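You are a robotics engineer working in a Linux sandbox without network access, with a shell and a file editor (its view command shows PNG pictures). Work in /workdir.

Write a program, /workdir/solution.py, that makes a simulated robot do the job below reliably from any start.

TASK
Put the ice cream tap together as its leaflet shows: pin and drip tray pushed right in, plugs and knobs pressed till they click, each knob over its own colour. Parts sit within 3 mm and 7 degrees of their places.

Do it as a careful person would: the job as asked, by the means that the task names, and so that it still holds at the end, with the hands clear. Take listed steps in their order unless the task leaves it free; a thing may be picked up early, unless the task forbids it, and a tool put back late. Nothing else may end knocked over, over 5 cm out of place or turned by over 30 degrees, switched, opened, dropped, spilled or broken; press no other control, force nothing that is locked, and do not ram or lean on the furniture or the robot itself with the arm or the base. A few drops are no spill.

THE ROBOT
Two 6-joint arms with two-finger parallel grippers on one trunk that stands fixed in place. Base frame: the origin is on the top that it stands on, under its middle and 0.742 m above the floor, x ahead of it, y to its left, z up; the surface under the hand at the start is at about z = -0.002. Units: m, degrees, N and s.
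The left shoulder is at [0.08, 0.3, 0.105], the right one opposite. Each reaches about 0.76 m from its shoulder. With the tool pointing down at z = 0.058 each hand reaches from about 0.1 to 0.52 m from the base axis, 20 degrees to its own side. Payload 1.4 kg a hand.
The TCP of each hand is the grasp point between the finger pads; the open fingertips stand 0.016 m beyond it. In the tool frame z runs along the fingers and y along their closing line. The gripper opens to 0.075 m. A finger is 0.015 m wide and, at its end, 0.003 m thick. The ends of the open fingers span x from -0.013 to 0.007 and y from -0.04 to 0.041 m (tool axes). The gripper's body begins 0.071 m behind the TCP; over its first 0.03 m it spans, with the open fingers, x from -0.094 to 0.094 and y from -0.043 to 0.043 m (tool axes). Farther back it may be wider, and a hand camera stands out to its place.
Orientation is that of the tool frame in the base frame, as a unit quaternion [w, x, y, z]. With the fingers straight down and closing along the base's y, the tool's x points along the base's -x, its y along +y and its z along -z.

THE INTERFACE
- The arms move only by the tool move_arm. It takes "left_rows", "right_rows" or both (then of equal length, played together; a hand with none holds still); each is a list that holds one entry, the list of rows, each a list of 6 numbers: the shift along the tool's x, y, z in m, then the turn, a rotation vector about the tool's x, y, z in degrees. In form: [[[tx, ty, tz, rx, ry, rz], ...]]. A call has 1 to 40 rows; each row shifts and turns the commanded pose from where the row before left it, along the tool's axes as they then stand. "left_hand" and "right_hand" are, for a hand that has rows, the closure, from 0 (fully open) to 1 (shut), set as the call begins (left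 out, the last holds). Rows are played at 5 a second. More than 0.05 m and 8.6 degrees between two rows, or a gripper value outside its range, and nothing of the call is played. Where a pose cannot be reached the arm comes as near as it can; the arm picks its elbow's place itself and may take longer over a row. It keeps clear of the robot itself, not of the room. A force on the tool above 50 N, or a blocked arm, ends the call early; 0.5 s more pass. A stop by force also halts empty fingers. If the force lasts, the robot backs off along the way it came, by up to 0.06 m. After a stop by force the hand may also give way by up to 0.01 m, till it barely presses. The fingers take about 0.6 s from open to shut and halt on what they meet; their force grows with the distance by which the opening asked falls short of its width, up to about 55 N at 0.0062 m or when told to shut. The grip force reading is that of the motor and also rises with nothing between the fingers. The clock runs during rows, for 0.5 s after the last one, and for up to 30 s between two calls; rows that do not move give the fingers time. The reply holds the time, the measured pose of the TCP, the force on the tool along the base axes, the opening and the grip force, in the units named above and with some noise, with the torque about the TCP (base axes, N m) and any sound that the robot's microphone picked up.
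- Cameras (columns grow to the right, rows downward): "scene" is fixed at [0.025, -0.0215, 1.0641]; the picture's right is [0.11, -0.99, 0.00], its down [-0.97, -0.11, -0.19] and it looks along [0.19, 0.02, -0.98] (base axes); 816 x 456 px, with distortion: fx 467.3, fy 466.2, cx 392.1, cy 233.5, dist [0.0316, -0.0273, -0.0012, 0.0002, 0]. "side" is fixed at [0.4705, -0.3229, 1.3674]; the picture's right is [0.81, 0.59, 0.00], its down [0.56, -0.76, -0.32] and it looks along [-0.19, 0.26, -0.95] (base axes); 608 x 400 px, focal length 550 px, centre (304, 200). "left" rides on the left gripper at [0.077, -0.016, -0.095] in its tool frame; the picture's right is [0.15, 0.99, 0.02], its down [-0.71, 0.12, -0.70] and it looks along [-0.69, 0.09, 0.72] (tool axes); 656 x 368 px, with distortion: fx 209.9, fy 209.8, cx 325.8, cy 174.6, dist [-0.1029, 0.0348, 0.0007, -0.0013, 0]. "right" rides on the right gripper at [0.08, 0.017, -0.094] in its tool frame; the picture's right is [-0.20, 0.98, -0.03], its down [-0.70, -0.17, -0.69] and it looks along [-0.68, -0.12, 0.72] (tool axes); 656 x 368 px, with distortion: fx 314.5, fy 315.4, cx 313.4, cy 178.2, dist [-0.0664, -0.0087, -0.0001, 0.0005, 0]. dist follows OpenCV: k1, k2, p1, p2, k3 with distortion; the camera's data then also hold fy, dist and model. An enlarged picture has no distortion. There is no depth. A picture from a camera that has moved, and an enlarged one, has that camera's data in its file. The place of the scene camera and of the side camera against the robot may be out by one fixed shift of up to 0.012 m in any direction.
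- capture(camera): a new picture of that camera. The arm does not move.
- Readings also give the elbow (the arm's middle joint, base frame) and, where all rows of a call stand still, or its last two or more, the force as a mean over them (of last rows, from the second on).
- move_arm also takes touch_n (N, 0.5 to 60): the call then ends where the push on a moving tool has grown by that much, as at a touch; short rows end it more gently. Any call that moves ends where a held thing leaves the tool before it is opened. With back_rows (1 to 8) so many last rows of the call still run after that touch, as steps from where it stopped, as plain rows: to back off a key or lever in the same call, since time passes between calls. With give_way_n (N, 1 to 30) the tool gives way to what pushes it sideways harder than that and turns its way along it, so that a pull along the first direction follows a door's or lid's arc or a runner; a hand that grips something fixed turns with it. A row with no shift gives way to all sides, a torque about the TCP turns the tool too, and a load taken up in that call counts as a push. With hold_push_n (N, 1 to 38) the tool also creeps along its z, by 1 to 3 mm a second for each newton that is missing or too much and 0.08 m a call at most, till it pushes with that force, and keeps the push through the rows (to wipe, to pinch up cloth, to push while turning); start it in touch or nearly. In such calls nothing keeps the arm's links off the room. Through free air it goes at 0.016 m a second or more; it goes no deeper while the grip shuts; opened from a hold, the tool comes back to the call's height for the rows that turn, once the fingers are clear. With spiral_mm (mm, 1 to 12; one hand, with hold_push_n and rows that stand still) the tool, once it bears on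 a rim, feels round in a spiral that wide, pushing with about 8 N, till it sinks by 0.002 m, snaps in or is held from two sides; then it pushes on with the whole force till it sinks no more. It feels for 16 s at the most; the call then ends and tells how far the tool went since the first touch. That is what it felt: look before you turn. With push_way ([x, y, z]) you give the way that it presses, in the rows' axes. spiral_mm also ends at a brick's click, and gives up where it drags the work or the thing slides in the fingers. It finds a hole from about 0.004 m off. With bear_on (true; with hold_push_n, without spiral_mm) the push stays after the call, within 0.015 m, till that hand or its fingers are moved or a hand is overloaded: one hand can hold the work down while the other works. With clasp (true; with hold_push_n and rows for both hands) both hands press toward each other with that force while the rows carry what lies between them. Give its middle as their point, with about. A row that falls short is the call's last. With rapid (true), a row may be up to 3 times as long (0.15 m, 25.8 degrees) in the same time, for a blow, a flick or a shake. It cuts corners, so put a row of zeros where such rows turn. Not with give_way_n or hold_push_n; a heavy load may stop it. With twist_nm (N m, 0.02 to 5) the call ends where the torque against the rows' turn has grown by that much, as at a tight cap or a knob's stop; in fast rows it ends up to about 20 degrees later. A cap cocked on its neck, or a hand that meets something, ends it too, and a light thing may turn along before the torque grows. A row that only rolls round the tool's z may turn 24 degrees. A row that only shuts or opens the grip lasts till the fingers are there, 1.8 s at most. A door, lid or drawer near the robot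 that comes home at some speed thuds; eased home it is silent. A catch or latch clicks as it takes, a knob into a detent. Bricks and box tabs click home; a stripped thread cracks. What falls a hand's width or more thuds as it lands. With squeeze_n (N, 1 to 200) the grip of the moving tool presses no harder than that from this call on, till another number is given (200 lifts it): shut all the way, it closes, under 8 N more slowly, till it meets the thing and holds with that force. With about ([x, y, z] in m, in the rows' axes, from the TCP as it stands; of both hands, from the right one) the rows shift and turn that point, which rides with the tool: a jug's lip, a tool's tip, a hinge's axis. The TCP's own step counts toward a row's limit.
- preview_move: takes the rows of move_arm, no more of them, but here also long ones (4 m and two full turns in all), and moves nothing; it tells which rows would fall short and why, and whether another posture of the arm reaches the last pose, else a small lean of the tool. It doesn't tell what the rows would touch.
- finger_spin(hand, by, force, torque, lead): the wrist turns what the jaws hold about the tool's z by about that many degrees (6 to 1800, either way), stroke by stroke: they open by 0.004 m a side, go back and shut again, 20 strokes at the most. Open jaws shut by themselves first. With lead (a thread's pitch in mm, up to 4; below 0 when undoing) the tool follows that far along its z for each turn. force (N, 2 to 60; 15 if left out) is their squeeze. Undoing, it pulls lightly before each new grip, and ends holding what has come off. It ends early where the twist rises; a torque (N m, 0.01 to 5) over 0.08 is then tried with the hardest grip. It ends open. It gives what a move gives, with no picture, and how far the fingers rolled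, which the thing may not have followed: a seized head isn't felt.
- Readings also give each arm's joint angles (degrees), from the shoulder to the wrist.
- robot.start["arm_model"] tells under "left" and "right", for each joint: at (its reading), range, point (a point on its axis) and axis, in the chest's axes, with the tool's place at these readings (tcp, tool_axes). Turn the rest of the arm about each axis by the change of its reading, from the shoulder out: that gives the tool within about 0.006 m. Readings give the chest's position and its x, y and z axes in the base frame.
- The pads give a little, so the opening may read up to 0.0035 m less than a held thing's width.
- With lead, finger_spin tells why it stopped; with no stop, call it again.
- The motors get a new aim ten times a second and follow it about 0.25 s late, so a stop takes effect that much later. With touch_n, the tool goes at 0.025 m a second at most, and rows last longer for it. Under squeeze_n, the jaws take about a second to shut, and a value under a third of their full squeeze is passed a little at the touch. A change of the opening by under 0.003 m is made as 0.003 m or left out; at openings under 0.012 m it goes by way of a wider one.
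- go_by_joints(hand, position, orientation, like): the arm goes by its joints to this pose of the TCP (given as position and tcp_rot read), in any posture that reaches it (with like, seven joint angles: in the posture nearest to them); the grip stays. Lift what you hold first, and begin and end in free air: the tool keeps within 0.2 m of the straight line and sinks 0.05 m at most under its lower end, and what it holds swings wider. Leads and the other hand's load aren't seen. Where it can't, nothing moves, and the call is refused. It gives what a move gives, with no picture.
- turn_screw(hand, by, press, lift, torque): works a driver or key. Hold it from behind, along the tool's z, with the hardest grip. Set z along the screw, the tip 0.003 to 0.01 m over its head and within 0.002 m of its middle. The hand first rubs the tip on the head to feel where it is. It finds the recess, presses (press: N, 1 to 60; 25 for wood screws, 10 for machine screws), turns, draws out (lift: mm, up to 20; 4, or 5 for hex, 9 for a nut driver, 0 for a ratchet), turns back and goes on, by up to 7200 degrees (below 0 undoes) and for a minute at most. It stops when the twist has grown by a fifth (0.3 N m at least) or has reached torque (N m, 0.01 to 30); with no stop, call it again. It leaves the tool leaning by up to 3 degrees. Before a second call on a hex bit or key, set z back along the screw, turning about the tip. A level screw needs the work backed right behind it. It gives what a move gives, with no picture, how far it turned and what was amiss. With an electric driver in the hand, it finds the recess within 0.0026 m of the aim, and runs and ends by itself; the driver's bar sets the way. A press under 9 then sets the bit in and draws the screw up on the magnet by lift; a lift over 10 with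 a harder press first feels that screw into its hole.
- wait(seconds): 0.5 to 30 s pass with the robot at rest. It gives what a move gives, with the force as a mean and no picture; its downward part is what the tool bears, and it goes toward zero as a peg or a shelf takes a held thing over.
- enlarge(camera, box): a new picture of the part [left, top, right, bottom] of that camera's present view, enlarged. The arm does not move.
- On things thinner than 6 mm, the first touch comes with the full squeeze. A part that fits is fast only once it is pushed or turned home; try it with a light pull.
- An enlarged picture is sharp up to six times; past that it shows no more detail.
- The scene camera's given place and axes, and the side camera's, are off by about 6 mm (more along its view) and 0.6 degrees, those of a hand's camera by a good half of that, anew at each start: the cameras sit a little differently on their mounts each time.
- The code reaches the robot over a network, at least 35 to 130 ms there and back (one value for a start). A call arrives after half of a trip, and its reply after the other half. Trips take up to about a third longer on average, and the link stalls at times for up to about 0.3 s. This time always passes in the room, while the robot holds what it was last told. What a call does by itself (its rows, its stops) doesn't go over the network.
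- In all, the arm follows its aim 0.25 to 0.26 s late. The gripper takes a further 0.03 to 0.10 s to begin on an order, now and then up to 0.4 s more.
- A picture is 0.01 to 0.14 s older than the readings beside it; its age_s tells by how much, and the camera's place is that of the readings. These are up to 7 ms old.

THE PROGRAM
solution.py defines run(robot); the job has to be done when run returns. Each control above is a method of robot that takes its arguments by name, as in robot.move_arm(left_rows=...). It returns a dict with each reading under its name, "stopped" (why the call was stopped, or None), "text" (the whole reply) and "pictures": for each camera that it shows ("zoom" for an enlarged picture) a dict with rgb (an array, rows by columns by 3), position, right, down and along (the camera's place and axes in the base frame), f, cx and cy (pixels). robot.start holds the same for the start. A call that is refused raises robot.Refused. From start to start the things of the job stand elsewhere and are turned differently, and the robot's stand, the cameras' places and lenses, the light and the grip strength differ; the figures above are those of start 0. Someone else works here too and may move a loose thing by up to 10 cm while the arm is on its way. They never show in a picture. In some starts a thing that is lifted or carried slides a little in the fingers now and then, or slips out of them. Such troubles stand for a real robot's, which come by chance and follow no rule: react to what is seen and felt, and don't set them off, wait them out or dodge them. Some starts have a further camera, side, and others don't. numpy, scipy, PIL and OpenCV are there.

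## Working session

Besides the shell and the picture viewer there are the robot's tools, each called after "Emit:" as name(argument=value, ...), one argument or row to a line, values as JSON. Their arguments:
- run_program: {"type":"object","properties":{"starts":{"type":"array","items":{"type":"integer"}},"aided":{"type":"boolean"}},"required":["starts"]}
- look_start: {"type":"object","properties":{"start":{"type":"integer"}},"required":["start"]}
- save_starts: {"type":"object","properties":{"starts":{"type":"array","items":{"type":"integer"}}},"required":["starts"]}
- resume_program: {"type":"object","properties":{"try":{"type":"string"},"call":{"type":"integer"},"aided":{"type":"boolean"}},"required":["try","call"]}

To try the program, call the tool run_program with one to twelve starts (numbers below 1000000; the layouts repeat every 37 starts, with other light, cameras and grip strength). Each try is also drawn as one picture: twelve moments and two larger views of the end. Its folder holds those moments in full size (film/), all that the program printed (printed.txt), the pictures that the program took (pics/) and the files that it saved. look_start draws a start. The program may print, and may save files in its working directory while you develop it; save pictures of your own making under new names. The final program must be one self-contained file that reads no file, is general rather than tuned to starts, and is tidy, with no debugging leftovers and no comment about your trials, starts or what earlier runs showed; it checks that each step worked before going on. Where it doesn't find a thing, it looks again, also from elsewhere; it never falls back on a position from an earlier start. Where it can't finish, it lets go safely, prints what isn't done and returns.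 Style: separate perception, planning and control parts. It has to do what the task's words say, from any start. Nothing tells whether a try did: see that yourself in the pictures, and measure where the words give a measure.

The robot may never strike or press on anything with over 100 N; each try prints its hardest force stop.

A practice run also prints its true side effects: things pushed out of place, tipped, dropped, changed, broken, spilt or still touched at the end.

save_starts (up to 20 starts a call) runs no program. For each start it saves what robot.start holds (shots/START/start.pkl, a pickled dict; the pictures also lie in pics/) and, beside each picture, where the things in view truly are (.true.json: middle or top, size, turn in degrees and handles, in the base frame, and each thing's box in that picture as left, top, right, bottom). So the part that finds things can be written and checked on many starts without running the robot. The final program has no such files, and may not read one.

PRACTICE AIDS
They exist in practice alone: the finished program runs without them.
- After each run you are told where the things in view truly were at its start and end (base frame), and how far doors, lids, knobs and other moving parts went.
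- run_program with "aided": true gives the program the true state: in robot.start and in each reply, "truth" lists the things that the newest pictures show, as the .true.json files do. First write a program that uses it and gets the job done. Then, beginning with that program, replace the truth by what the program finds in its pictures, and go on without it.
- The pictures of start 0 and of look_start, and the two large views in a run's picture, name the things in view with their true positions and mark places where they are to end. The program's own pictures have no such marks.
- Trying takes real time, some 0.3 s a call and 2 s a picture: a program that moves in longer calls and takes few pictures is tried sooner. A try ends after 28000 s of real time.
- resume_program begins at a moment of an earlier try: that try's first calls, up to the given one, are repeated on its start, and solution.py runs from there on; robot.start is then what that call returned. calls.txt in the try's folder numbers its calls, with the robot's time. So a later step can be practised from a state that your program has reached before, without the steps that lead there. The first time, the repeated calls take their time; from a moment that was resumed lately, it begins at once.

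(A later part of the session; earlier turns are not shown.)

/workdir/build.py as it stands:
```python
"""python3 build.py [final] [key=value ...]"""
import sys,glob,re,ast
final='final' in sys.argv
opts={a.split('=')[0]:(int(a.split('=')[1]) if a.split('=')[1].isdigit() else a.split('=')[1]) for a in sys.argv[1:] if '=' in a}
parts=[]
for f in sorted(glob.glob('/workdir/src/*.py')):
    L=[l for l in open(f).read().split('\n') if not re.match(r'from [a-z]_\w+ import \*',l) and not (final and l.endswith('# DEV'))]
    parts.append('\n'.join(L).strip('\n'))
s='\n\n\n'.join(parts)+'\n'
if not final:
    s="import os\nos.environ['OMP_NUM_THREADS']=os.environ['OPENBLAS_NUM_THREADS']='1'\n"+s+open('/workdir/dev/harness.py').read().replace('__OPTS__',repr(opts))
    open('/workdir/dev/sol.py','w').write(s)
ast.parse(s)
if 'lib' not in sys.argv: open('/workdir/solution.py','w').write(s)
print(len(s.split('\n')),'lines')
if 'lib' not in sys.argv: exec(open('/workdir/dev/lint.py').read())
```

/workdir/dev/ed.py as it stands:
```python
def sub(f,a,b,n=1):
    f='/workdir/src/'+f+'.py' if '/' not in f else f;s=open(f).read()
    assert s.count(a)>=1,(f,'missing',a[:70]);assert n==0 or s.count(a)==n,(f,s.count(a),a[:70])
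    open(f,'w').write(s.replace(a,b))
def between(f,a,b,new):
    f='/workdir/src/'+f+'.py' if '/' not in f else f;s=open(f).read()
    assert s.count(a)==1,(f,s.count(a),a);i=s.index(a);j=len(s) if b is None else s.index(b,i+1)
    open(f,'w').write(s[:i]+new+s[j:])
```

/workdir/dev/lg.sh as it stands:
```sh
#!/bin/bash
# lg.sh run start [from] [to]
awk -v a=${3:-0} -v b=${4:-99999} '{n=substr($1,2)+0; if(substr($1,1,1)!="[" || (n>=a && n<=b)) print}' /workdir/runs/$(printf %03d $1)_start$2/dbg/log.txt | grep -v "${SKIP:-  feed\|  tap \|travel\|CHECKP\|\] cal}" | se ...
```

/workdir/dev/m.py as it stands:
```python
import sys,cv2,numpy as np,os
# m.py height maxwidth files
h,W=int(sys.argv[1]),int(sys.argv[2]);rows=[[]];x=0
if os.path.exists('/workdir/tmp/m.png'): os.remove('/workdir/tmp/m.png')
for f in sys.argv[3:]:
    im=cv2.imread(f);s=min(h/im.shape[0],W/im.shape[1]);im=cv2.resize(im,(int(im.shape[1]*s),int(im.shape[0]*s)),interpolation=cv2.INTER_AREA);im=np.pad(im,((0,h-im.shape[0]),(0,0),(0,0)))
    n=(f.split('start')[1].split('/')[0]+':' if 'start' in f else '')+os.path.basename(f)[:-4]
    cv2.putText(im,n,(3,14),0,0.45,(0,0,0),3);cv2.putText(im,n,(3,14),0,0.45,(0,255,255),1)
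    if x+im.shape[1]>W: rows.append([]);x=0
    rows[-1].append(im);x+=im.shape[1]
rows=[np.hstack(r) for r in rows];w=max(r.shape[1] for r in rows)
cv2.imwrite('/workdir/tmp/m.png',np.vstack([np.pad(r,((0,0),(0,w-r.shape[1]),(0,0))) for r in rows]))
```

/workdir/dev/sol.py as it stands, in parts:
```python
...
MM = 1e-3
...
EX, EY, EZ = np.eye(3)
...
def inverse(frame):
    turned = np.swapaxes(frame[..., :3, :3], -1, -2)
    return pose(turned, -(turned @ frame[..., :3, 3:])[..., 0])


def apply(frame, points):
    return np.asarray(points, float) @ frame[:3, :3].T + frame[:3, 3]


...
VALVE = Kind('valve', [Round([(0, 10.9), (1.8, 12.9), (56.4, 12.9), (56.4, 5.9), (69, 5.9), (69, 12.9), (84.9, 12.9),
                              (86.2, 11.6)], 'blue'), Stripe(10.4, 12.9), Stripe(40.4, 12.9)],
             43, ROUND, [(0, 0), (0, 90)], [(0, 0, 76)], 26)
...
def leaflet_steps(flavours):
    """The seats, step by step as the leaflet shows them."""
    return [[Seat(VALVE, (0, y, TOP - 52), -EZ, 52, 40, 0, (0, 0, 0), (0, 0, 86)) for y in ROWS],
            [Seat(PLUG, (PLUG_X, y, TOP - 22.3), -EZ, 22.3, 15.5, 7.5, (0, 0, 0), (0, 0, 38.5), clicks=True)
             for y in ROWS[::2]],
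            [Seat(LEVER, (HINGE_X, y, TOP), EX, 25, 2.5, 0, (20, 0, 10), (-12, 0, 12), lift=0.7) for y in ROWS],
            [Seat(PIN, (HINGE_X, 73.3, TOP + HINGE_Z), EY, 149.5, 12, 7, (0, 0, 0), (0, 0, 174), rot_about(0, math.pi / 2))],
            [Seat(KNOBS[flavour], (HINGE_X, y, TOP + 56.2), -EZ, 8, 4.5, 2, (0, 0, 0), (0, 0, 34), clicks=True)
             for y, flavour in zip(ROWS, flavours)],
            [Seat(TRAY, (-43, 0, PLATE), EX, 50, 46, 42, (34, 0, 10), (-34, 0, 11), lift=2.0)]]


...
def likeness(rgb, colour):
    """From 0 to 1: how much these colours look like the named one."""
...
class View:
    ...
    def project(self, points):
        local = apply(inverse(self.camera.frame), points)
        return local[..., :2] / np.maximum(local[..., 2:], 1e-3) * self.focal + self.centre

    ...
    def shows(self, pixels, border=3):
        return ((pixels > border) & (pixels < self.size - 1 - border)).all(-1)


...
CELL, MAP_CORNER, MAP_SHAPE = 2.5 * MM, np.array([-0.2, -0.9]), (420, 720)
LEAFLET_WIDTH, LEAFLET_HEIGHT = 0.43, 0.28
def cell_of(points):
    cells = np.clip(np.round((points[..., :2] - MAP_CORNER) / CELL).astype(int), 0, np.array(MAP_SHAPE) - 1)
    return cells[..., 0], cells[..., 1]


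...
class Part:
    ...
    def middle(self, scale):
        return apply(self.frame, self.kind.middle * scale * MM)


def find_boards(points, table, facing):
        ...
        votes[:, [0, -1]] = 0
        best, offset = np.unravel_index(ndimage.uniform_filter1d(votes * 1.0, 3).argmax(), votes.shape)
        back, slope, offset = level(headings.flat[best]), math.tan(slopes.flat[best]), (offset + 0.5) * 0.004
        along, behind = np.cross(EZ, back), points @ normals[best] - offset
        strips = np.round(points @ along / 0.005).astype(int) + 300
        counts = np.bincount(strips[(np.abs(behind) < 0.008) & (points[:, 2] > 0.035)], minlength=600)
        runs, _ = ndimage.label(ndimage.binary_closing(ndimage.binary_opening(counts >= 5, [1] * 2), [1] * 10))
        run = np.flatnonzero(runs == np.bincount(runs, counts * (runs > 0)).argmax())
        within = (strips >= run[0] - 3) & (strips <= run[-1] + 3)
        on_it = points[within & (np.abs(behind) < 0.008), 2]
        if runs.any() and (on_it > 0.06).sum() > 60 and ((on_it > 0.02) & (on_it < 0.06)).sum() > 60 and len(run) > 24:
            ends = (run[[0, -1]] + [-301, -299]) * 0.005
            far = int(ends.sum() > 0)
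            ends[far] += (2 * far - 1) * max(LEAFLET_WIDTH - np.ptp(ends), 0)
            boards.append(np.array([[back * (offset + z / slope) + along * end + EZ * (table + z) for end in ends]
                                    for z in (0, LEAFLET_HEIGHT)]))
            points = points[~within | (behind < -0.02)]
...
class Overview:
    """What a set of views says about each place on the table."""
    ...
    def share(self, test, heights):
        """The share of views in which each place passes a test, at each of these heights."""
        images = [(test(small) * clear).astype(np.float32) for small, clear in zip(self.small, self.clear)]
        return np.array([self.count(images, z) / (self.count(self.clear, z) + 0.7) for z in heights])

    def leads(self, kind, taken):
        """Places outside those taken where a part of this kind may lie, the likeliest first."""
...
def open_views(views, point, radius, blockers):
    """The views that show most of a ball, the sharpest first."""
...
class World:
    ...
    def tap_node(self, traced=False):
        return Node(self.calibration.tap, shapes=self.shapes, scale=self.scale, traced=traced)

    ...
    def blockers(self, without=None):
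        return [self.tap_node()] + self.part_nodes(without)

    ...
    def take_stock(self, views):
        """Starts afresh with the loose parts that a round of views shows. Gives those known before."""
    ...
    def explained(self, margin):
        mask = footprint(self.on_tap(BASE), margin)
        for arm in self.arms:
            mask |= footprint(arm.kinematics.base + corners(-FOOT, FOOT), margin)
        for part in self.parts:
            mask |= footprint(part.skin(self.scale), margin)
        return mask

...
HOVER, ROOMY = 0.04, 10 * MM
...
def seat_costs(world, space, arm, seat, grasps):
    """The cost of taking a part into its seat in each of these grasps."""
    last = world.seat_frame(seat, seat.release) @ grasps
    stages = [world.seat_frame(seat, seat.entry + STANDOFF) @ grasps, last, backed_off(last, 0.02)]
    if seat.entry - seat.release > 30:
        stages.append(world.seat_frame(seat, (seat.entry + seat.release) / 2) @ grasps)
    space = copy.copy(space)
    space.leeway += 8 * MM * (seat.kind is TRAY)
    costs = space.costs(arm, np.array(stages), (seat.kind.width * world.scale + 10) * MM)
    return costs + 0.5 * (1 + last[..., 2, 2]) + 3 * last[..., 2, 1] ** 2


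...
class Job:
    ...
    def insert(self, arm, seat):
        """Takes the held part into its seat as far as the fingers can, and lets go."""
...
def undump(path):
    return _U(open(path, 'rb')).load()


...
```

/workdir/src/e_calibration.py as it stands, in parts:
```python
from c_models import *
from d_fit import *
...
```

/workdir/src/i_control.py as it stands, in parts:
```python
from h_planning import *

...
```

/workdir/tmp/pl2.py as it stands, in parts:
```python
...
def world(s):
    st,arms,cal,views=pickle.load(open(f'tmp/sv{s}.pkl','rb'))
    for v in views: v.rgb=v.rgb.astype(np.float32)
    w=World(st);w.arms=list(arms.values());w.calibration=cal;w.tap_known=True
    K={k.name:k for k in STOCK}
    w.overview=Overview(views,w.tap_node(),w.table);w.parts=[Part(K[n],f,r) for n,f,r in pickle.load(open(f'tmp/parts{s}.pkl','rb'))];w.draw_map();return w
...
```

View /workdir/tmp/m.png

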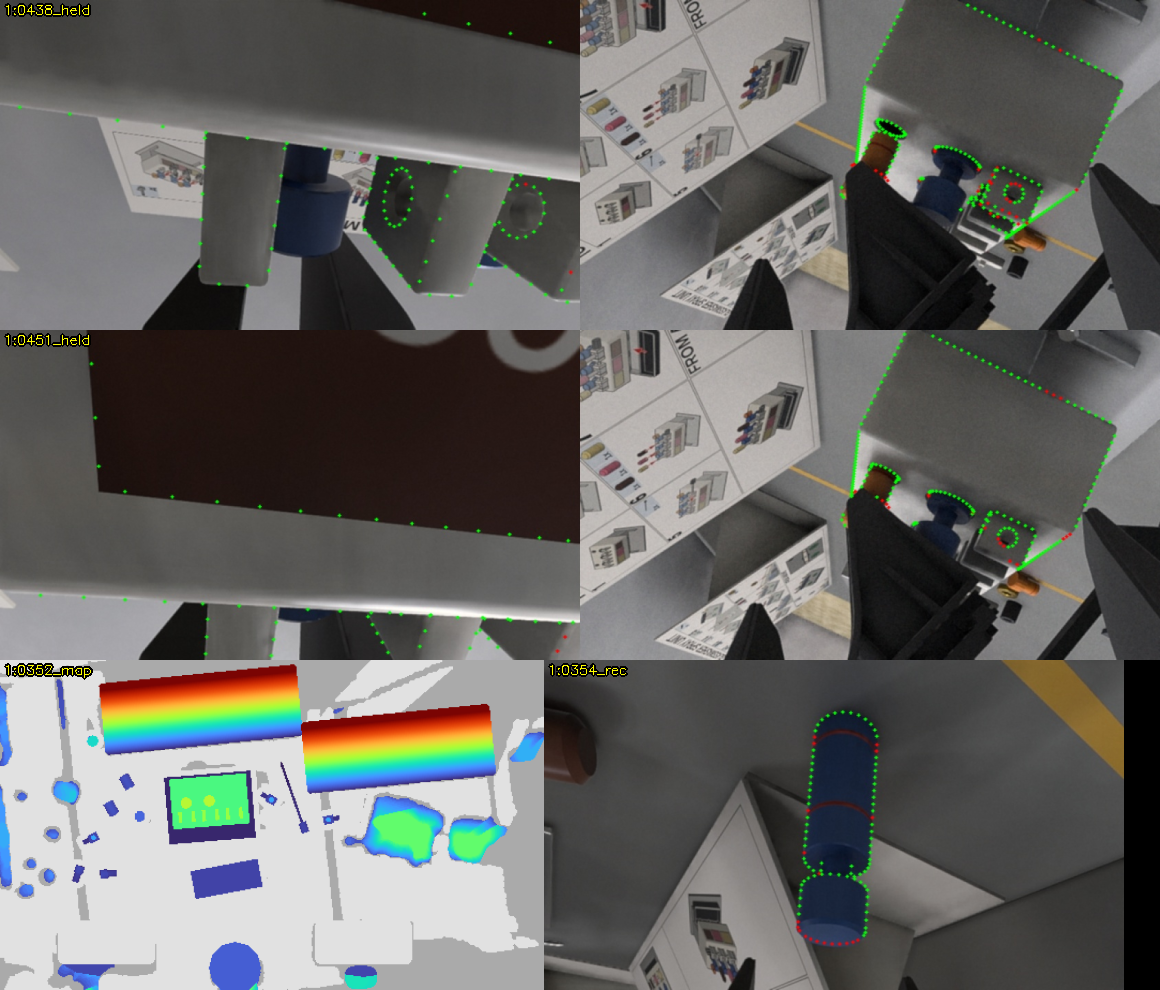

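```bash
cd /workdir && python3 - <<'E'
import sys; sys.path.insert(0,'dev')
from ed import *
sub('h_planning','''    costs = space.costs(arm, np.array(stages), (seat.kind.width * world.scale + 10) * MM)
''','''    width = seat.kind.width * world.scale * MM
    costs = space.costs(arm, np.array(stages), width + ROOMY)
    free = np.isfinite(costs)
    costs[free] = np.maximum(costs[free], space.costs(arm, last[None, free], width))
''')
sub('c_models','-EZ, 22.3, 15.5, 7.5,','-EZ, 22.3, 17, 7.5,')
E
python3 build.py lib; cat > dev/t_far.py <<'E'
import sys,glob
sys.path.insert(0,'/workdir/dev')
from sol import *
import sol
for p in ['runs/021_start1/dbg/0056_survey.pkl']+glob.glob('runs/021_start1/dbg/02*_survey.pkl'):
    w,views=undump(p)
    w.take_stock(views)
    print([(x.kind.name,round(x.support,2),x.middle(w.scale)) for x in w.parts if x.kind is VALVE])
    o=w.overview; true=np.array([0.529,0.333,w.table])
    print(o.leads(VALVE,w.explained(3*MM))[:12,:2].tolist())
    print('open',len(open_views(o.views,true+0.012*EZ,0.04,o.blockers)),len(open_views(o.views,true+0.04*EZ,0.02,o.blockers[:1])),'seen',o.seen[cell_of(true)],'bare dist',(ndimage.distance_transform_edt(~o.bare)*CELL)[cell_of(true)], [s[cell_of(true)] for s in o.share(lambda s: likeness(s,'blue'),[0.012,0.04,0.07])])
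    print([b[0] for b in o.boards])
ims=[]
for v in views:
    c=v.project(true+0.04*EZ)
    if v.shows(c):
        im=np.ascontiguousarray(v.rgb[...,::-1].clip(0,255).astype(np.uint8)); cv2.circle(im,tuple(map(int,c)),40,(0,255,0),1); ims.append(cv2.resize(im,(500,280)))
while len(ims)%3: ims.append(ims[0]*0)
cv2.imwrite('tmp/m.png',np.vstack([np.hstack(ims[k:k+3]) for k in range(0,len(ims),3)]))
E
python3 dev/t_far.py
```

```text
2919 lines
[('valve', 0.7, array([0.149, 0.128, 0.034])), ('valve', 0.64, array([0.165, 0.246, 0.034])), ('valve', 0.36, array([ 0.324, -0.327,  0.004]))]
[[0.38499999999999995, -0.3375], [0.3625, -0.465], [0.3825, -0.44], [0.3975, -0.38250000000000006], [0.1225, 0.12], [0.14, 0.2500000000000001], [0.32, -0.30500000000000005], [0.08000000000000002, 0.12249999999999994], [0.15499999999999997, 0.15249999999999997]]
open 0 5 seen 0 bare dist 0.025 [np.float64(0.0), np.float64(0.0), np.float64(0.0)]
[array([[ 0.456, -0.608, -0.009],
       [ 0.414, -0.18 , -0.009]]), array([[ 0.547, -0.146, -0.009],
       [ 0.498,  0.351, -0.009]]), array([[ 0.212, -0.723, -0.009],
       [ 0.259, -0.295, -0.009]]), array([[ 0.489,  0.472, -0.009],
       [ 0.454,  0.9  , -0.009]])]
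[('valve', 0.7, array([0.39 , 0.06 , 0.097])), ('valve', 0.64, array([0.386, 0.115, 0.097]))]
[[0.38499999999999995, -0.33999999999999997], [0.37999999999999995, -0.4425], [0.325, -0.31500000000000006], [0.3725, -0.4], [0.4725, 0.3450000000000001]]
open 0 5 seen 0 bare dist 0.023584952830141507 [np.float64(0.0), np.float64(0.0), np.float64(0.0)]
[array([[ 0.456, -0.603, -0.008],
       [ 0.413, -0.175, -0.008]]), array([[ 0.551, -0.152, -0.008],
       [ 0.493,  0.35 , -0.008]]), array([[ 0.473,  0.519, -0.008],
       [ 0.43 ,  0.947, -0.008]]), array([[ 0.188, -0.72 , -0.008],
       [ 0.258, -0.296, -0.008]])]
```

View /workdir/tmp/m.png

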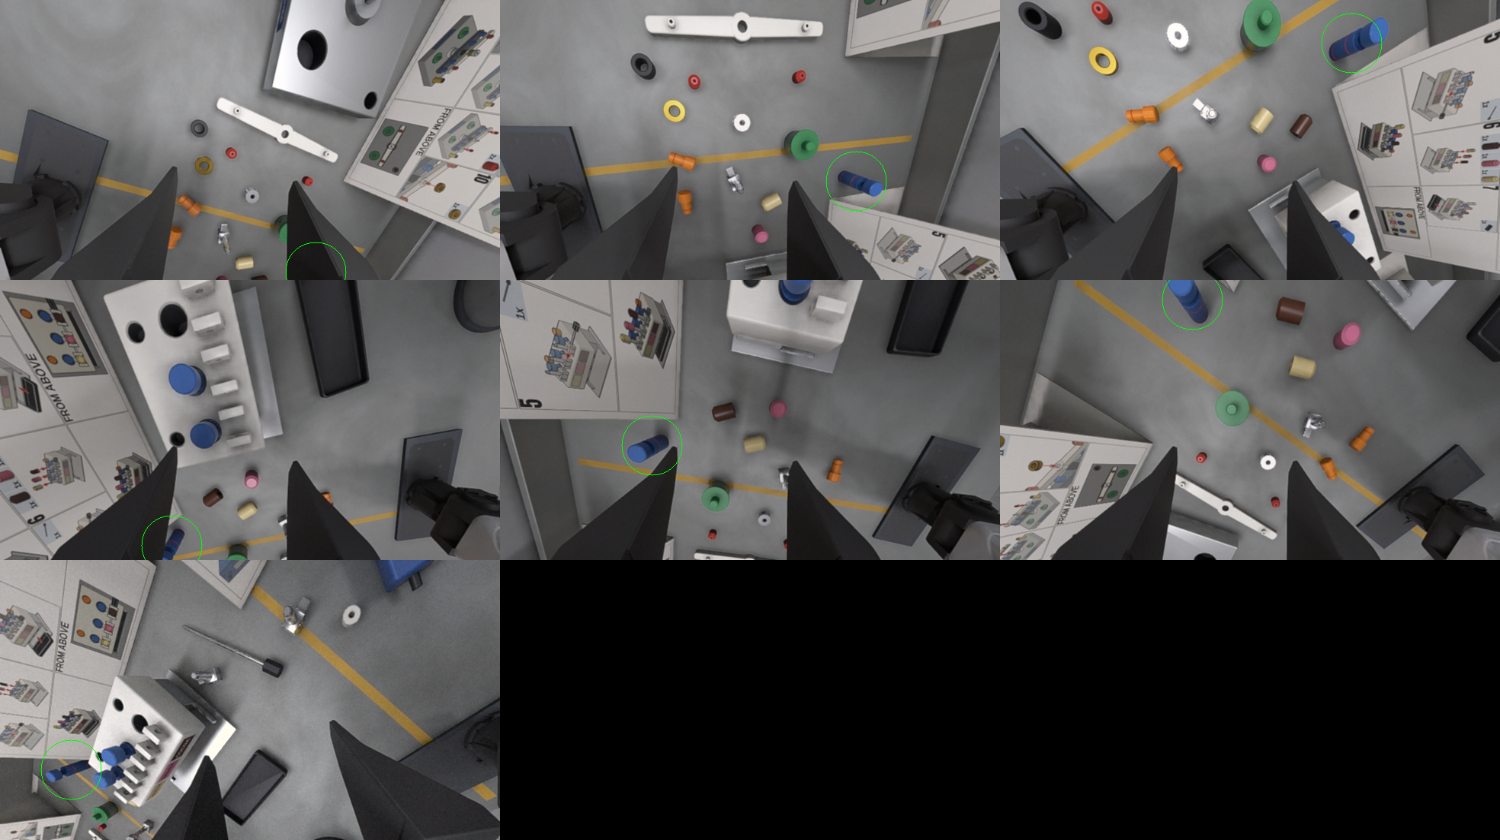

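```bash
cd /workdir && cat > dev/t_boards.py <<'E'
import sys,glob
sys.path.insert(0,'/workdir/dev')
from sol import *
import sol
cv2.setNumThreads(1)
for p in sorted(glob.glob('runs/021_start*/dbg/*_survey.pkl'))[int(sys.argv[1])::2]:
    w,views=undump(p)
    o=Overview(views,w.tap_node(),w.table)
    back=inverse(w.calibration.tap)
    print(p[5:-11].ljust(22),sorted([tuple((apply(back,b[0])[:,1]*1000).round().astype(int).tolist())+(int(apply(back,b[0])[:,0].mean()*1000),) for b in o.boards]),flush=True)
E
python3 - <<'E'
import sys; sys.path.insert(0,'/workdir/dev')
from ed import *
sub('f_table','''        within = (strips >= run[0] - 3)''','''        span = min(len(run), int(LEAFLET_WIDTH / 0.005) - 1)
        run = run[np.convolve(counts[run], np.ones(span), 'valid').argmax():][:span]
        within = (strips >= run[0] - 3)''')
E
(timeout 250 python3 dev/t_boards.py 0 > tmp/l0.txt & timeout 250 python3 dev/t_boards.py 1 > tmp/l1.txt; wait); sort tmp/l0.txt tmp/l1.txt > tmp/b0.txt; python3 build.py lib; (timeout 250 python3 dev/t_boards.py 0 > tmp/l0.txt & timeout 250 python3 dev/t_boards.py 1 > tmp/l1.txt; wait); sort tmp/l0.txt tmp/l1.txt > tmp/b1.txt; diff tmp/b0.txt tmp/b1.txt | grep '^<'; cat tmp/b1.txt
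```

```text
2921 lines
< 021_start0/dbg/0056    [(-672, -237, 3), (-225, 220, 144), (400, 830, 142)]
< 021_start1/dbg/0056    [(-765, -343, -200), (-670, -240, 7), (-218, 282, 135), (403, 833, 132)]
< 021_start1/dbg/0250    [(-761, -343, -213), (-666, -236, 7), (-224, 281, 134), (451, 881, 116)]
< 021_start1/dbg/0336    [(-666, -236, 8), (-219, 226, 136)]
< 021_start1/dbg/0594    [(-665, -235, 7), (-214, 221, 135), (453, 883, 116)]
< 021_start10/dbg/0056   [(-655, -225, 0), (-220, 225, 139), (442, 891, 136)]
< 021_start11/dbg/0056   [(-659, -220, 0), (-218, 227, 136), (426, 856, 139)]
< 021_start12/dbg/0056   [(-660, -226, 29), (-214, 240, 139), (460, 890, 99)]
< 021_start13/dbg/0056   [(-664, -234, 0), (-261, 214, 119), (437, 897, 143)]
< 021_start13/dbg/0223   [(-667, -237, -3), (-230, 214, 119), (452, 902, 139)]
< 021_start13/dbg/0371   [(-673, -244, 0), (-229, 210, 118), (231, 660, 305), (447, 877, 139)]
< 021_start13/dbg/0457   [(-663, -233, 0), (-239, 216, 118), (447, 897, 139)]
< 021_start13/dbg/1162   [(-674, -244, 0), (-216, 214, 120), (442, 887, 139)]
< 021_start13/dbg/1287   [(-672, -242, -2), (-226, 214, 120), (219, 646, 284), (452, 897, 138)]
< 021_start13/dbg/1426   [(-671, -241, -3), (-234, 215, 115), (447, 877, 139)]
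< 021_start19/dbg/0057   [(-657, -228, -1), (-232, 358, 134), (440, 880, 134)]
< 021_start19/dbg/0342   [(-674, -245, -13), (-222, 218, 142), (443, 893, 134)]
< 021_start19/dbg/0854   [(-227, 228, 139), (443, 873, 135)]
< 021_start19/dbg/1217   [(-227, 228, 136), (0, 429, 295), (443, 888, 136)]
< 021_start2/dbg/0056    [(-659, -229, 3), (-240, 290, 144), (435, 875, 141)]
< 021_start6/dbg/0056    [(-663, -223, 2), (-241, 259, 144), (438, 868, 137)]
< 021_start6/dbg/0824    [(-651, -221, -3), (-226, 229, 140), (439, 869, 139)]
< 021_start7/dbg/0056    [(-654, -224, -20), (-225, 225, 133), (449, 879, 145)]
< 021_start8/dbg/0056    [(-666, -237, -42), (-219, 225, 126), (437, 866, 187)]
< 021_start8/dbg/0165    [(-661, -233, -41), (-207, 236, 128), (431, 865, 191)]
< 021_start8/dbg/0227    [(-662, -234, -44), (-274, 234, 124), (387, 815, 184)]
021_start0/dbg/0056    [(-667, -237, 3), (-215, 215, 144), (400, 830, 142)]
021_start1/dbg/0056    [(-765, -343, -200), (-670, -240, 7), (-153, 277, 134), (403, 833, 132)]
021_start1/dbg/0250    [(-761, -343, -213), (-666, -236, 7), (-209, 221, 135), (451, 881, 116)]
021_start1/dbg/0336    [(-666, -236, 8), (-219, 211, 136)]
021_start1/dbg/0594    [(-665, -235, 7), (-214, 216, 135), (453, 883, 116)]
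021_start10/dbg/0056   [(-655, -225, 0), (-210, 220, 139), (452, 881, 136)]
021_start11/dbg/0056   [(-654, -225, 0), (-213, 217, 136), (426, 856, 139)]
021_start12/dbg/0056   [(-655, -226, 29), (-194, 235, 139), (460, 890, 99)]
021_start13/dbg/0056   [(-664, -234, 0), (-221, 209, 119), (447, 877, 143)]
021_start13/dbg/0223   [(-667, -237, -3), (-220, 209, 119), (457, 887, 139)]
021_start13/dbg/0371   [(-673, -244, 0), (-219, 210, 119), (231, 660, 305), (447, 877, 139)]
021_start13/dbg/0457   [(-663, -233, 0), (-219, 211, 119), (457, 887, 139)]
021_start13/dbg/0736   [(-674, -244, 0), (-200, 230, 120), (447, 877, 138)]
021_start13/dbg/1162   [(-674, -244, 0), (-216, 214, 120), (447, 877, 139)]
021_start13/dbg/1287   [(-672, -242, -2), (-226, 204, 120), (222, 652, 296), (457, 887, 138)]
021_start13/dbg/1426   [(-671, -241, -3), (-214, 215, 116), (447, 877, 139)]
021_start19/dbg/0057   [(-657, -228, -1), (-217, 213, 134), (445, 875, 134)]
021_start19/dbg/0342   [(-674, -245, -13), (-217, 213, 142), (3, 433, 294), (458, 888, 134)]
021_start19/dbg/0854   [(-227, 203, 139), (443, 873, 135)]
021_start19/dbg/1217   [(-217, 213, 136), (0, 429, 295), (453, 883, 136)]
021_start2/dbg/0056    [(-659, -229, 3), (-205, 225, 144), (435, 865, 141)]
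021_start4/dbg/0056    [(-782, -359, -200), (-666, -236, 1), (-227, 203, 142), (445, 875, 141)]
021_start6/dbg/0056    [(-653, -223, 2), (-206, 224, 144), (438, 868, 137)]
021_start6/dbg/0240    [(-670, -240, 0), (-225, 205, 144), (434, 863, 138)]
021_start6/dbg/0824    [(-651, -221, -3), (-211, 219, 140), (439, 869, 139)]
021_start7/dbg/0056    [(-654, -224, -20), (-220, 210, 133), (449, 879, 145)]
021_start8/dbg/0056    [(-666, -237, -42), (-214, 215, 125), (437, 866, 187)]
021_start8/dbg/0165    [(-661, -233, -41), (-202, 226, 127), (431, 860, 190)]
021_start8/dbg/0227    [(-662, -234, -44), (-214, 214, 126), (387, 815, 184)]
```

```bash
cd /workdir && python3 - <<'E'
import sys; sys.path.insert(0,'/workdir/dev')
from ed import *
sub('f_table','''np.convolve(counts[run], np.ones(span), 'valid')''','''np.convolve(np.log1p(counts[run]), np.ones(span), 'valid')''')
E
python3 build.py lib; (timeout 250 python3 dev/t_boards.py 0 > tmp/l0.txt & timeout 250 python3 dev/t_boards.py 1 > tmp/l1.txt; wait); sort tmp/l0.txt tmp/l1.txt | grep -o "^[^ ]*\|(-[12][0-9][0-9], [12][0-9][0-9]" | paste -s | fold -w 200
```

```text
2921 lines
021_start0/dbg/0056	(-215, 215	021_start1/dbg/0056	(-153, 277	021_start1/dbg/0250	(-209, 221	021_start1/dbg/0336	(-219, 211	021_start1/dbg/0594	(-214, 216	
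021_start10/dbg/0056	(-210, 220	021_start11/dbg/0056	(-213, 217	021_start12/dbg/0056	(-194, 235	021_start13/dbg/0056	(-221, 209	021_start13/dbg/0223	(-220, 209	
021_start13/dbg/0371	(-219, 210	021_start13/dbg/0457	(-219, 211	021_start13/dbg/0736	(-200, 230	021_start13/dbg/1162	(-216, 214	021_start13/dbg/1287	(-226, 204	
021_start13/dbg/1426	(-214, 215	021_start19/dbg/0057	(-217, 213	021_start19/dbg/0342	(-217, 213	021_start19/dbg/0854	(-227, 203	021_start19/dbg/1217	(-202, 228	
021_start2/dbg/0056	(-185, 245	021_start4/dbg/0056	(-227, 203	021_start6/dbg/0056	(-176, 254	021_start6/dbg/0240	(-225, 205	021_start6/dbg/0824	(-211, 219	
021_start7/dbg/0056	(-220, 210	021_start8/dbg/0056	(-214, 215	021_start8/dbg/0165	(-202, 226	021_start8/dbg/0227	(-214, 214
```

```bash
cd /workdir && dev/lg.sh 21 6 160 176; echo; dev/lg.sh 21 6 744 759; echo; dev/lg.sh 21 13 282 307; echo; dev/lg.sh 21 13 371 393 | tail -n +2; echo;  SKIP='  tap ' dev/lg.sh 21 13 1065 1112; echo; SKIP='  tap ' dev/lg.sh 21 13 1229 1235
```

```text
[160 300s] seated 0.63 59 [-0.63 0.064 0.14 ]
[160 300s] transfer valve [0. 55. 62.6] right 1.2 lean 40 None
[164 310s] recognise valve 0.75 1.0 [0.303 0.084 0.035] (0.75, ([-2.4, 0.8, -0.8, -0. , -0.2, 6.5]))
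[173 322s] picked valve miss 0.6 width 24.2
[176 324s] held 0.66 60 [22.1 -0.4 28.8 2.5 -63.5 -0.3] [0.55 0.62 0.63 0.39 0.23 0.46 0.66]
[176 324s] SETBACK the valve cannot be seated as it is held

[744 1210s] seated 0.57 49 [-0.26 0.049 0.22 ]
[744 1210s] transfer cocoa knob [-33. -55. 170.8] left 5.0 lean -60 None
[747 1220s] recognise cocoa knob 0.51 -0.0 [0.439 0.259 0.007] (0.51, ([0.1, -1.5, -1.4, -0.3, 0.1, -0. ]))
[756 1231s] picked cocoa knob miss 2.3 width 23.4
[759 1233s] held 0.52 63 [-2.2 -0.1 6.4 -0.2 27.1 -0.2] [0.41 0.43 0.52 0.41 0.16 0.15 0.18]
[759 1233s] SETBACK the cocoa knob cannot be seated as it is held

[282 565s] seated 0.67 60 [-0.768 0.053 0.213]
[282 565s] transfer plug [40. -55. 92.3] left 3.6 lean 70 None
[285 574s] recognise plug 0.63 0.1 [0.297 0.198 0.004] (0.63, ([-0.2, 1.9, -0.8, -0.1, -0. , 0. ]))
[291 582s] picked plug miss 0.6 width 20.6
[294 585s] held 0.53 75 [1.5 -0.4 -1. -0.1 0.3 0.1] [0.42 0.43 0.53 0.28 0.18 0.19 0.23]
[302 606s] held 0.39 14 [-0.1 0.1 0.1 0. -0.1 -0. ] [0.39 0.41 0.21 0.17 0.21 0.36 0. 0.18]
[302 606s] offset [37.092 2.597 0.754]
[304 609s] settled 0.8
[306 609s] held 0.0 2 [0.1 -0.2 -0.4 -0. -0. 0. ] [0. 0. 0. 0. 0.04 0.01 0. ]
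[306 609s] offset [25.313 0.926 0.259]
[307 612s] SETBACK the plug is not seen in the fingers

[371 740s] transfer plug [40. -55. 92.3] left 5.2 lean 60 None
[374 765s] recognise plug 0.66 0.1 [0.167 0.131 0.004] (0.66, ([-0.4, 2.2, -1.3, -0. , -0. , 0. ]))
[383 776s] picked plug miss 1.5 width 20.7
[386 779s] held 0.67 73 [1.6 -0.3 -1.8 0. 1.3 0. ] [0.54 0.55 0.67 0.27 0.22 0.32 0.32]
[392 793s] held 0.49 10 [-3.9 0. 1.9 -0. 34.9 0.1] [0.41 0.41 0.47 0.49 0.42 0.39 0.43 0.07]
[392 793s] offset [25.795 21.182 35.765]
[393 796s] SETBACK the plug cannot be seated as it is held

[1065 1922s] seated 0.67 76 [-0.213 0.065 0.077]
[1065 1922s] CHECKPOINT real 2191 cpu 375 pics 266
[1065 1922s] transfer berry knob [-33. 0. 170.8] left 1.6 lean -60 None
[1067 1929s] travel left [0, 3, 2] [-40. -18. 47. 32. -9. 17.] lack [0.1 0.2 0.3 -0.5 -0.2 0.1]
[1068 1929s] recognise berry knob 0.73 0.0 [0.256 0.116 0.007] (0.73, ([0.1, 1.1, 0. , -0.1, 0. , 0. ]))
[1070 1932s] feed 12.0 reached 11.7 push 0.3 behind 0.4 [-0.9 0.4 0.4 0.1 -0.2 -0. ]
[1071 1933s] feed 24.0 reached 25.2 push -0.5 behind -0.5 [0. 0.8 -0. 0.1 -0.3 -0. ]
[1072 1934s] feed 34.0 reached 34.5 push -1.1 behind -0.9 [1.1 -1.9 -0.5 -0.1 0.1 -0. ]
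[1073 1935s] feed 40.0 reached 41.0 push -0.9 behind -1.4 [-0.8 0. 0.3 -0.2 -0.1 -0.1]
[1075 1938s] picked berry knob miss 1.0 width 23.6
[1078 1940s] held 0.61 69 [-0.9 -0.5 3.4 0.4 28.1 0.5] [0.53 0.55 0.55 0.61 0.26 0.44 0.19]
[1078 1940s] SETBACK the berry knob cannot be seated as it is held
[1082 1951s] travel left [5, 5, 2] [-77. -8. 48. 55. 32. 81.] lack [0.1 0. -0.2 0.2 0.1 -0. ]
[1083 1951s] held 0.63 55 [2.4 0.2 -3.2 -0.3 -28.1 -0.1] [0.54 0.56 0.63 0.53 0.49 0.29 0.25]
[1085 1955s] strain 19.5 [-5.5 4.1 15.9]
[1086 1957s] SETBACK the left hand meets something
[1090 1968s] travel left [6, 5, 2] [-85. -15. 44. 48. 27. -62.] lack [0.9 1.9 -0.5 -0.8 0.4 0.7]
[1091 1968s] held 0.61 55 [0. 0. -0.1 0. -0.2 0. ] [0.61 0.61]
[1092 1969s] strain 10.6 [-0.5 0. 2. ]
[1093 1971s] strain 9.5 [-0.5 0.2 1.9]
[1094 1972s] strain 6.2 [-1.3 0.4 1.2]
[1098 1978s] strain 6.2 [-1.2 2.5 -0.3]
[1099 1979s] feed 3.0 reached -8.1 push 0.2 behind 3.9 [-4.9 -6.1 2.8 1.7 -0.9 -1.8]
[1100 1980s] feed 6.0 reached -5.3 push 1.7 behind 7.1 [2.2 7.8 -1.3 -1.2 0.1 1.5]
[1101 1982s] feed 8.0 reached 2.4 push 1.7 behind 6.2 [4.5 3.2 -2.6 -0.1 3.5 -1.1]
[1102 1983s] feed 9.0 reached 5.4 push 2.2 behind 5.5 [0.8 -0.8 -0.4 0.4 0.7 0.1]
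[1110 1997s] SETBACK the left arm did not get where it was sent

[1229 2206s] seated 0.69 75 [-0.294 0.569 0.557]
[1229 2206s] CHECKPOINT real 2431 cpu 394 pics 304
[1229 2206s] transfer vanilla knob [-33. 55. 170.8] left 1.4 lean -60 None
[1231 2214s] travel left [0, 3, 2] [-27. 27. -1. 37. 12. -20.] lack [0.4 -0.2 0.4 -0.1 -0.6 0.4]
[1232 2214s] recognise vanilla knob 0.65 -0.0 [0.489 0.112 0.007] (0.65, ([-0.2, -2.2, 1.1, -1.2, 0. , -0. ]))
[1233 2215s] strain 13.6 [0.6 -0.6 -0.2]
[1234 2216s] strain 16.7 [-0.1 0.4 -0.6]
[1235 2217s] SETBACK the left hand meets something
```

```bash
cd /workdir && python3 dev/m.py 290 1500 runs/021_start6/dbg/0176_held.jpg runs/021_start6/dbg/0759_held.jpg runs/021_start13/dbg/{1078,1083,0294,0306,0392}_held.jpg; grep -a "^123[1-5] " runs/021_start13/dbg/calls.txt | cut -c1-330; grep -a "^11[01][0-9] " runs/021_start13/dbg/calls.txt | grep -a "^110[3-9]\|^1110" | cut -c1-290;  grep -a "^1110 " runs/021_start13/dbg/calls.txt | cut -c600-1300
```

```text
1231 move_arm t: 2213.6 | left_position: [0.4763, 0.1055, 0.0543] | left_tcp_rot: [0.257, 0.038, 0.966, 0.003] | left_force: [1.4, -1.4, 0.6] | left_torque: [0.05, 0.03, 0.01] | left_width: 0.0446 | left_finger_force: 0.0 | left_joint angles: [27.8, 27.0, 0.0, 89.1, 36.7, 102.8, 20.3] | left_elbow: [0.1839, 0.2348, 0.3399] | rig
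1232 enlarge 3.18 times; it has an f, cx and cy of its own
1233 move_arm t: 2215.1 | left_position: [0.4719, 0.108, 0.0475] | left_tcp_rot: [0.25, 0.017, 0.968, 0.004] | left_force: [0.6, -0.6, -0.2] | left_torque: [0.03, -0.04, -0.02] | left_width: 0.0446 | left_finger_force: 0.0 | left_joint angles: [27.6, 27.0, 0.0, 90.4, 36.5, 102.8, 22.6] | left_elbow: [0.1839, 0.2348, 0.3399] | ri
1234 move_arm t: 2216.1 | left_position: [0.4729, 0.1102, 0.0479] | left_tcp_rot: [0.25, 0.021, 0.968, 0.005] | left_force: [-0.1, 0.4, -0.6] | left_torque: [0.01, 0.01, 0.03] | left_width: 0.0446 | left_finger_force: 0.1 | left_joint angles: [27.4, 27.0, 0.0, 90.4, 36.5, 102.9, 21.8] | left_elbow: [0.184, 0.2361, 0.34] | right_
1235 move_arm t: 2217.3 | left_position: [0.47, 0.099, 0.0396] | left_tcp_rot: [0.248, 0.025, 0.968, 0.005] | left_force: [-0.6, 0.3, 0.3] | left_torque: [0.04, -0.01, -0.04] | left_width: 0.0446 | left_finger_force: 0.0 | left_joint angles: [28.8, 28.2, 0.0, 90.4, 35.7, 103.3, 22.8] | left_elbow: [0.1871, 0.23, 0.3377] | right_
1103 move_arm t: 1984.2 | left_position: [0.1222, 0.0772, 0.0191] | left_tcp_rot: [0.222, 0.157, 0.961, -0.04] | left_force: [-0.4, 1.3, -1.1] | left_torque: [0.01, -0.02, -0.01] | left_width: 0.0236 | left_finger_force: 56.8 | left_joint angles: [81.7, -11.7, 0.0, 139.7, 39.1, 112.9, 60.4
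1104 move_arm t: 1986.5 | left_position: [0.1222, 0.0771, 0.0194] | left_tcp_rot: [0.221, 0.157, 0.962, -0.041] | left_force: [0.3, 0.1, -1.5] | left_mean force: [-0.76, -0.19, -1.91] | left_torque: [-0.04, -0.04, 0.04] | left_width: 0.0446 | left_finger_force: 0.1 | left_joint angles: [81
1105 move_arm t: 1987.7 | left_position: [0.124, 0.0791, 0.0337] | left_tcp_rot: [0.222, 0.156, 0.961, -0.044] | left_force: [0.7, -0.4, -1.5] | left_torque: [-0.04, -0.01, 0.03] | left_width: 0.0446 | left_finger_force: 0.0 | left_joint angles: [81.1, -14.0, 0.0, 137.9, 42.6, 112.7, 60.0]
1106 move_arm t: 1988.7 | left_position: [0.1212, 0.081, 0.035] | left_tcp_rot: [0.22, 0.16, 0.961, -0.038] | left_force: [1.1, 2.2, -1.2] | left_torque: [-0.06, 0.0, 0.01] | left_width: 0.0446 | left_finger_force: 0.0 | left_joint angles: [81.8, -14.0, 0.0, 137.5, 43.8, 112.7, 60.2] | lef
1107 move_arm t: 1989.9 | left_position: [0.1199, 0.0785, 0.0449] | left_tcp_rot: [0.22, 0.157, 0.962, -0.042] | left_force: [1.4, 0.4, -2.2] | left_torque: [-0.03, -0.01, -0.01] | left_width: 0.0446 | left_finger_force: 0.2 | left_joint angles: [82.0, -14.6, 0.0, 135.6, 46.2, 112.7, 60.9]
1108 move_arm t: 1991.0 | left_position: [0.1199, 0.0785, 0.0449] | left_tcp_rot: [0.22, 0.157, 0.962, -0.042] | left_force: [0.7, 0.1, -2.3] | left_torque: [-0.01, 0.0, -0.02] | left_width: 0.0446 | left_finger_force: 0.1 | left_joint angles: [82.0, -14.6, 0.0, 135.6, 46.2, 112.7, 60.9] |
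1109 move_arm t: 1993.1 | left_position: [0.1237, 0.0776, 0.1174] | left_tcp_rot: [0.194, 0.151, 0.968, -0.043] | left_force: [-0.4, 0.1, -2.0] | left_torque: [-0.03, -0.04, 0.03] | left_width: 0.0446 | left_finger_force: 0.2 | left_joint angles: [78.8, -16.3, 0.0, 119.7, 63.7, 109.2, 58.9
1110 move_arm t: 1997.0 | left_position: [0.2927, 0.3997, 0.2739] | left_tcp_rot: [0.286, -0.21, 0.932, 0.071] | left_force: [-0.1, -0.5, -3.4] | left_torque: [-0.01, -0.04, 0.02] | left_width: 0.0446 | left_finger_force: 0.0 | left_joint angles: [-22.0, -16.7, 0.0, 86.9, 75.6, 92.6, 2.6] 
| right_elbow: [0.0849, -0.2871, 0.3692] | left joints allow a turn about the tool's z of: [130.0, -120.0] | chest position: [-0.0, 0.0001, 0.105] | chest axes: [[1.0, 0.0, 0.0], [0.0, 1.0, 0.0], [0.0, 0.0, 1.0]]
```

View /workdir/tmp/m.png

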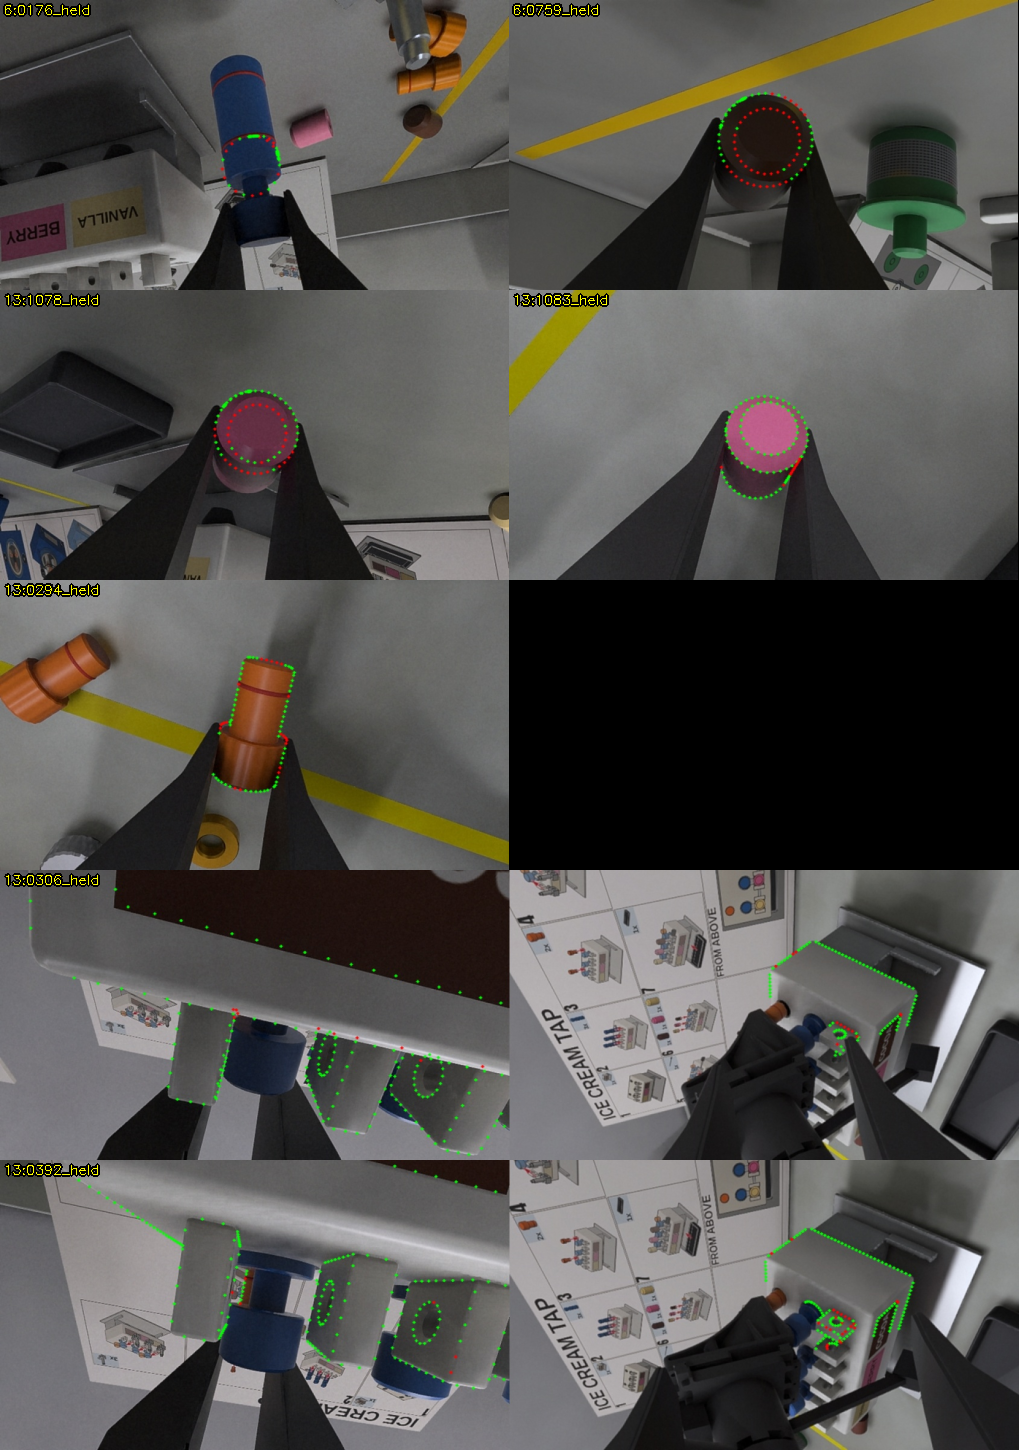

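```bash
cd /workdir && grep -n "renewed\|!!\|strain" runs/021_start13/dbg/log.txt | grep -v "stops so far': '[0-9], the hardest at [0-9]* N'}$" | cut -c1-220 | awk -F'[][ ]' '{print}' | sed -n 1,200p | awk '{ if ($0 ~ /strain/) {n++; if (n%4==1) print} else print }' | head -50; grep "travel left" runs/021_start13/dbg/log.txt | awk '{n=substr($1,2)+0; if(n>1080&&n<1300) print}' | awk 'NR%4==1' | cut -c1-150
```

```text
192:[174 337s] !! move_arm {'stopped': 'stopped in row 4 (left hand): the held thing left the tool; the commanded pose is now the measured one', 'stopped in row 4 (left hand)': 'the held thing left the tool; the commande
194:[178 342s] renewed True [ 0.03 -0.45 -0.55  0.24 -0.01 -0.04]
478:[529 1055s] !! move_arm {'heard': 'snap'}
531:[593 1152s] !! move_arm {'heard': 'snap'}
546:[615 1189s] strain 6.8 [-0.5 -0.4 -1.9]
902:[1060 1918s] !! move_arm {'heard': 'snap'}
926:[1094 1972s] strain 6.2 [-1.3  0.4  1.2]
933:[1113 2000s] renewed True [-0.24  0.62  0.08 -0.07  0.4  -0.37]
985:[1176 2128s] strain 7.0 [-0.7 -1.3 -1.4]
1025:[1224 2201s] !! move_arm {'heard': 'snap'}
1082:[1292 2342s] strain 13.4 [ 1.6 -0.3 -1. ]
1090:[1300 2352s] strain 7.5 [-1.   0.3  0. ]
1132:[1354 2433s] !! move_arm {'heard': 'snap'}
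1148:[1376 2467s] !! move_arm {'stopped': 'stopped in row 4 (right hand): the held thing left the tool; the commanded pose is now the measured one', 'stopped in row 4 (right hand)': 'the held thing left the tool; the com
1150:[1380 2472s] renewed True [-0.06 -0.52 -0.72  0.4   0.37 -0.21]
[1082 1951s] travel left [5, 5, 2] [-77.  -8.  48.  55.  32.  81.] lack [ 0.1  0.  -0.2  0.2  0.1 -0. ]
[1118 2012s] travel left [0, 1, 0] [ 12. -20.  14.  84.  20.  90.] lack [ 1.7 -1.4 -0.6  1.8 -0.6  2.3]
[1126 2028s] travel left [0, 1, 0] [-50.   8. -14.  84. -20. -90.] lack [ 1.8 -1.3 -1.4  1.3 -1.4  1.4]
[1134 2038s] travel left [0, 1, 0] [ 50.   8. -14.  84. -20. -90.] lack [ 1.7 -1.3 -1.7  1.5 -1.3  1.7]
[1181 2143s] travel left [0, 1, 0] [-17.  -5.   8.  54. -57. -51.] lack [ 1.3 -1.  -1.1  1.5 -1.5  1.5]
[1239 2226s] travel left [8, 1, 0] [ 25. -25.   0.  75.   0.   0.] lack [ 1.6 -1.9 -0.4  1.6 -1.3  1.2]
[1247 2242s] travel left [0, 1, 0] [-33. -20.  14.  84.  20.  90.] lack [ 1.1 -1.5 -0.9  1.5 -0.6  1. ]
[1255 2258s] travel left [0, 1, 0] [  9.   8. -14.  84. -20. -90.] lack [ 1.8 -1.3 -1.6  1.9 -1.6  1.2]
[1281 2311s] travel left [0, 1, 0] [-30.  26. -26.  66. -27. -98.] lack [ 1.5 -0.9 -1.6  1.1 -1.7  1.1]
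```

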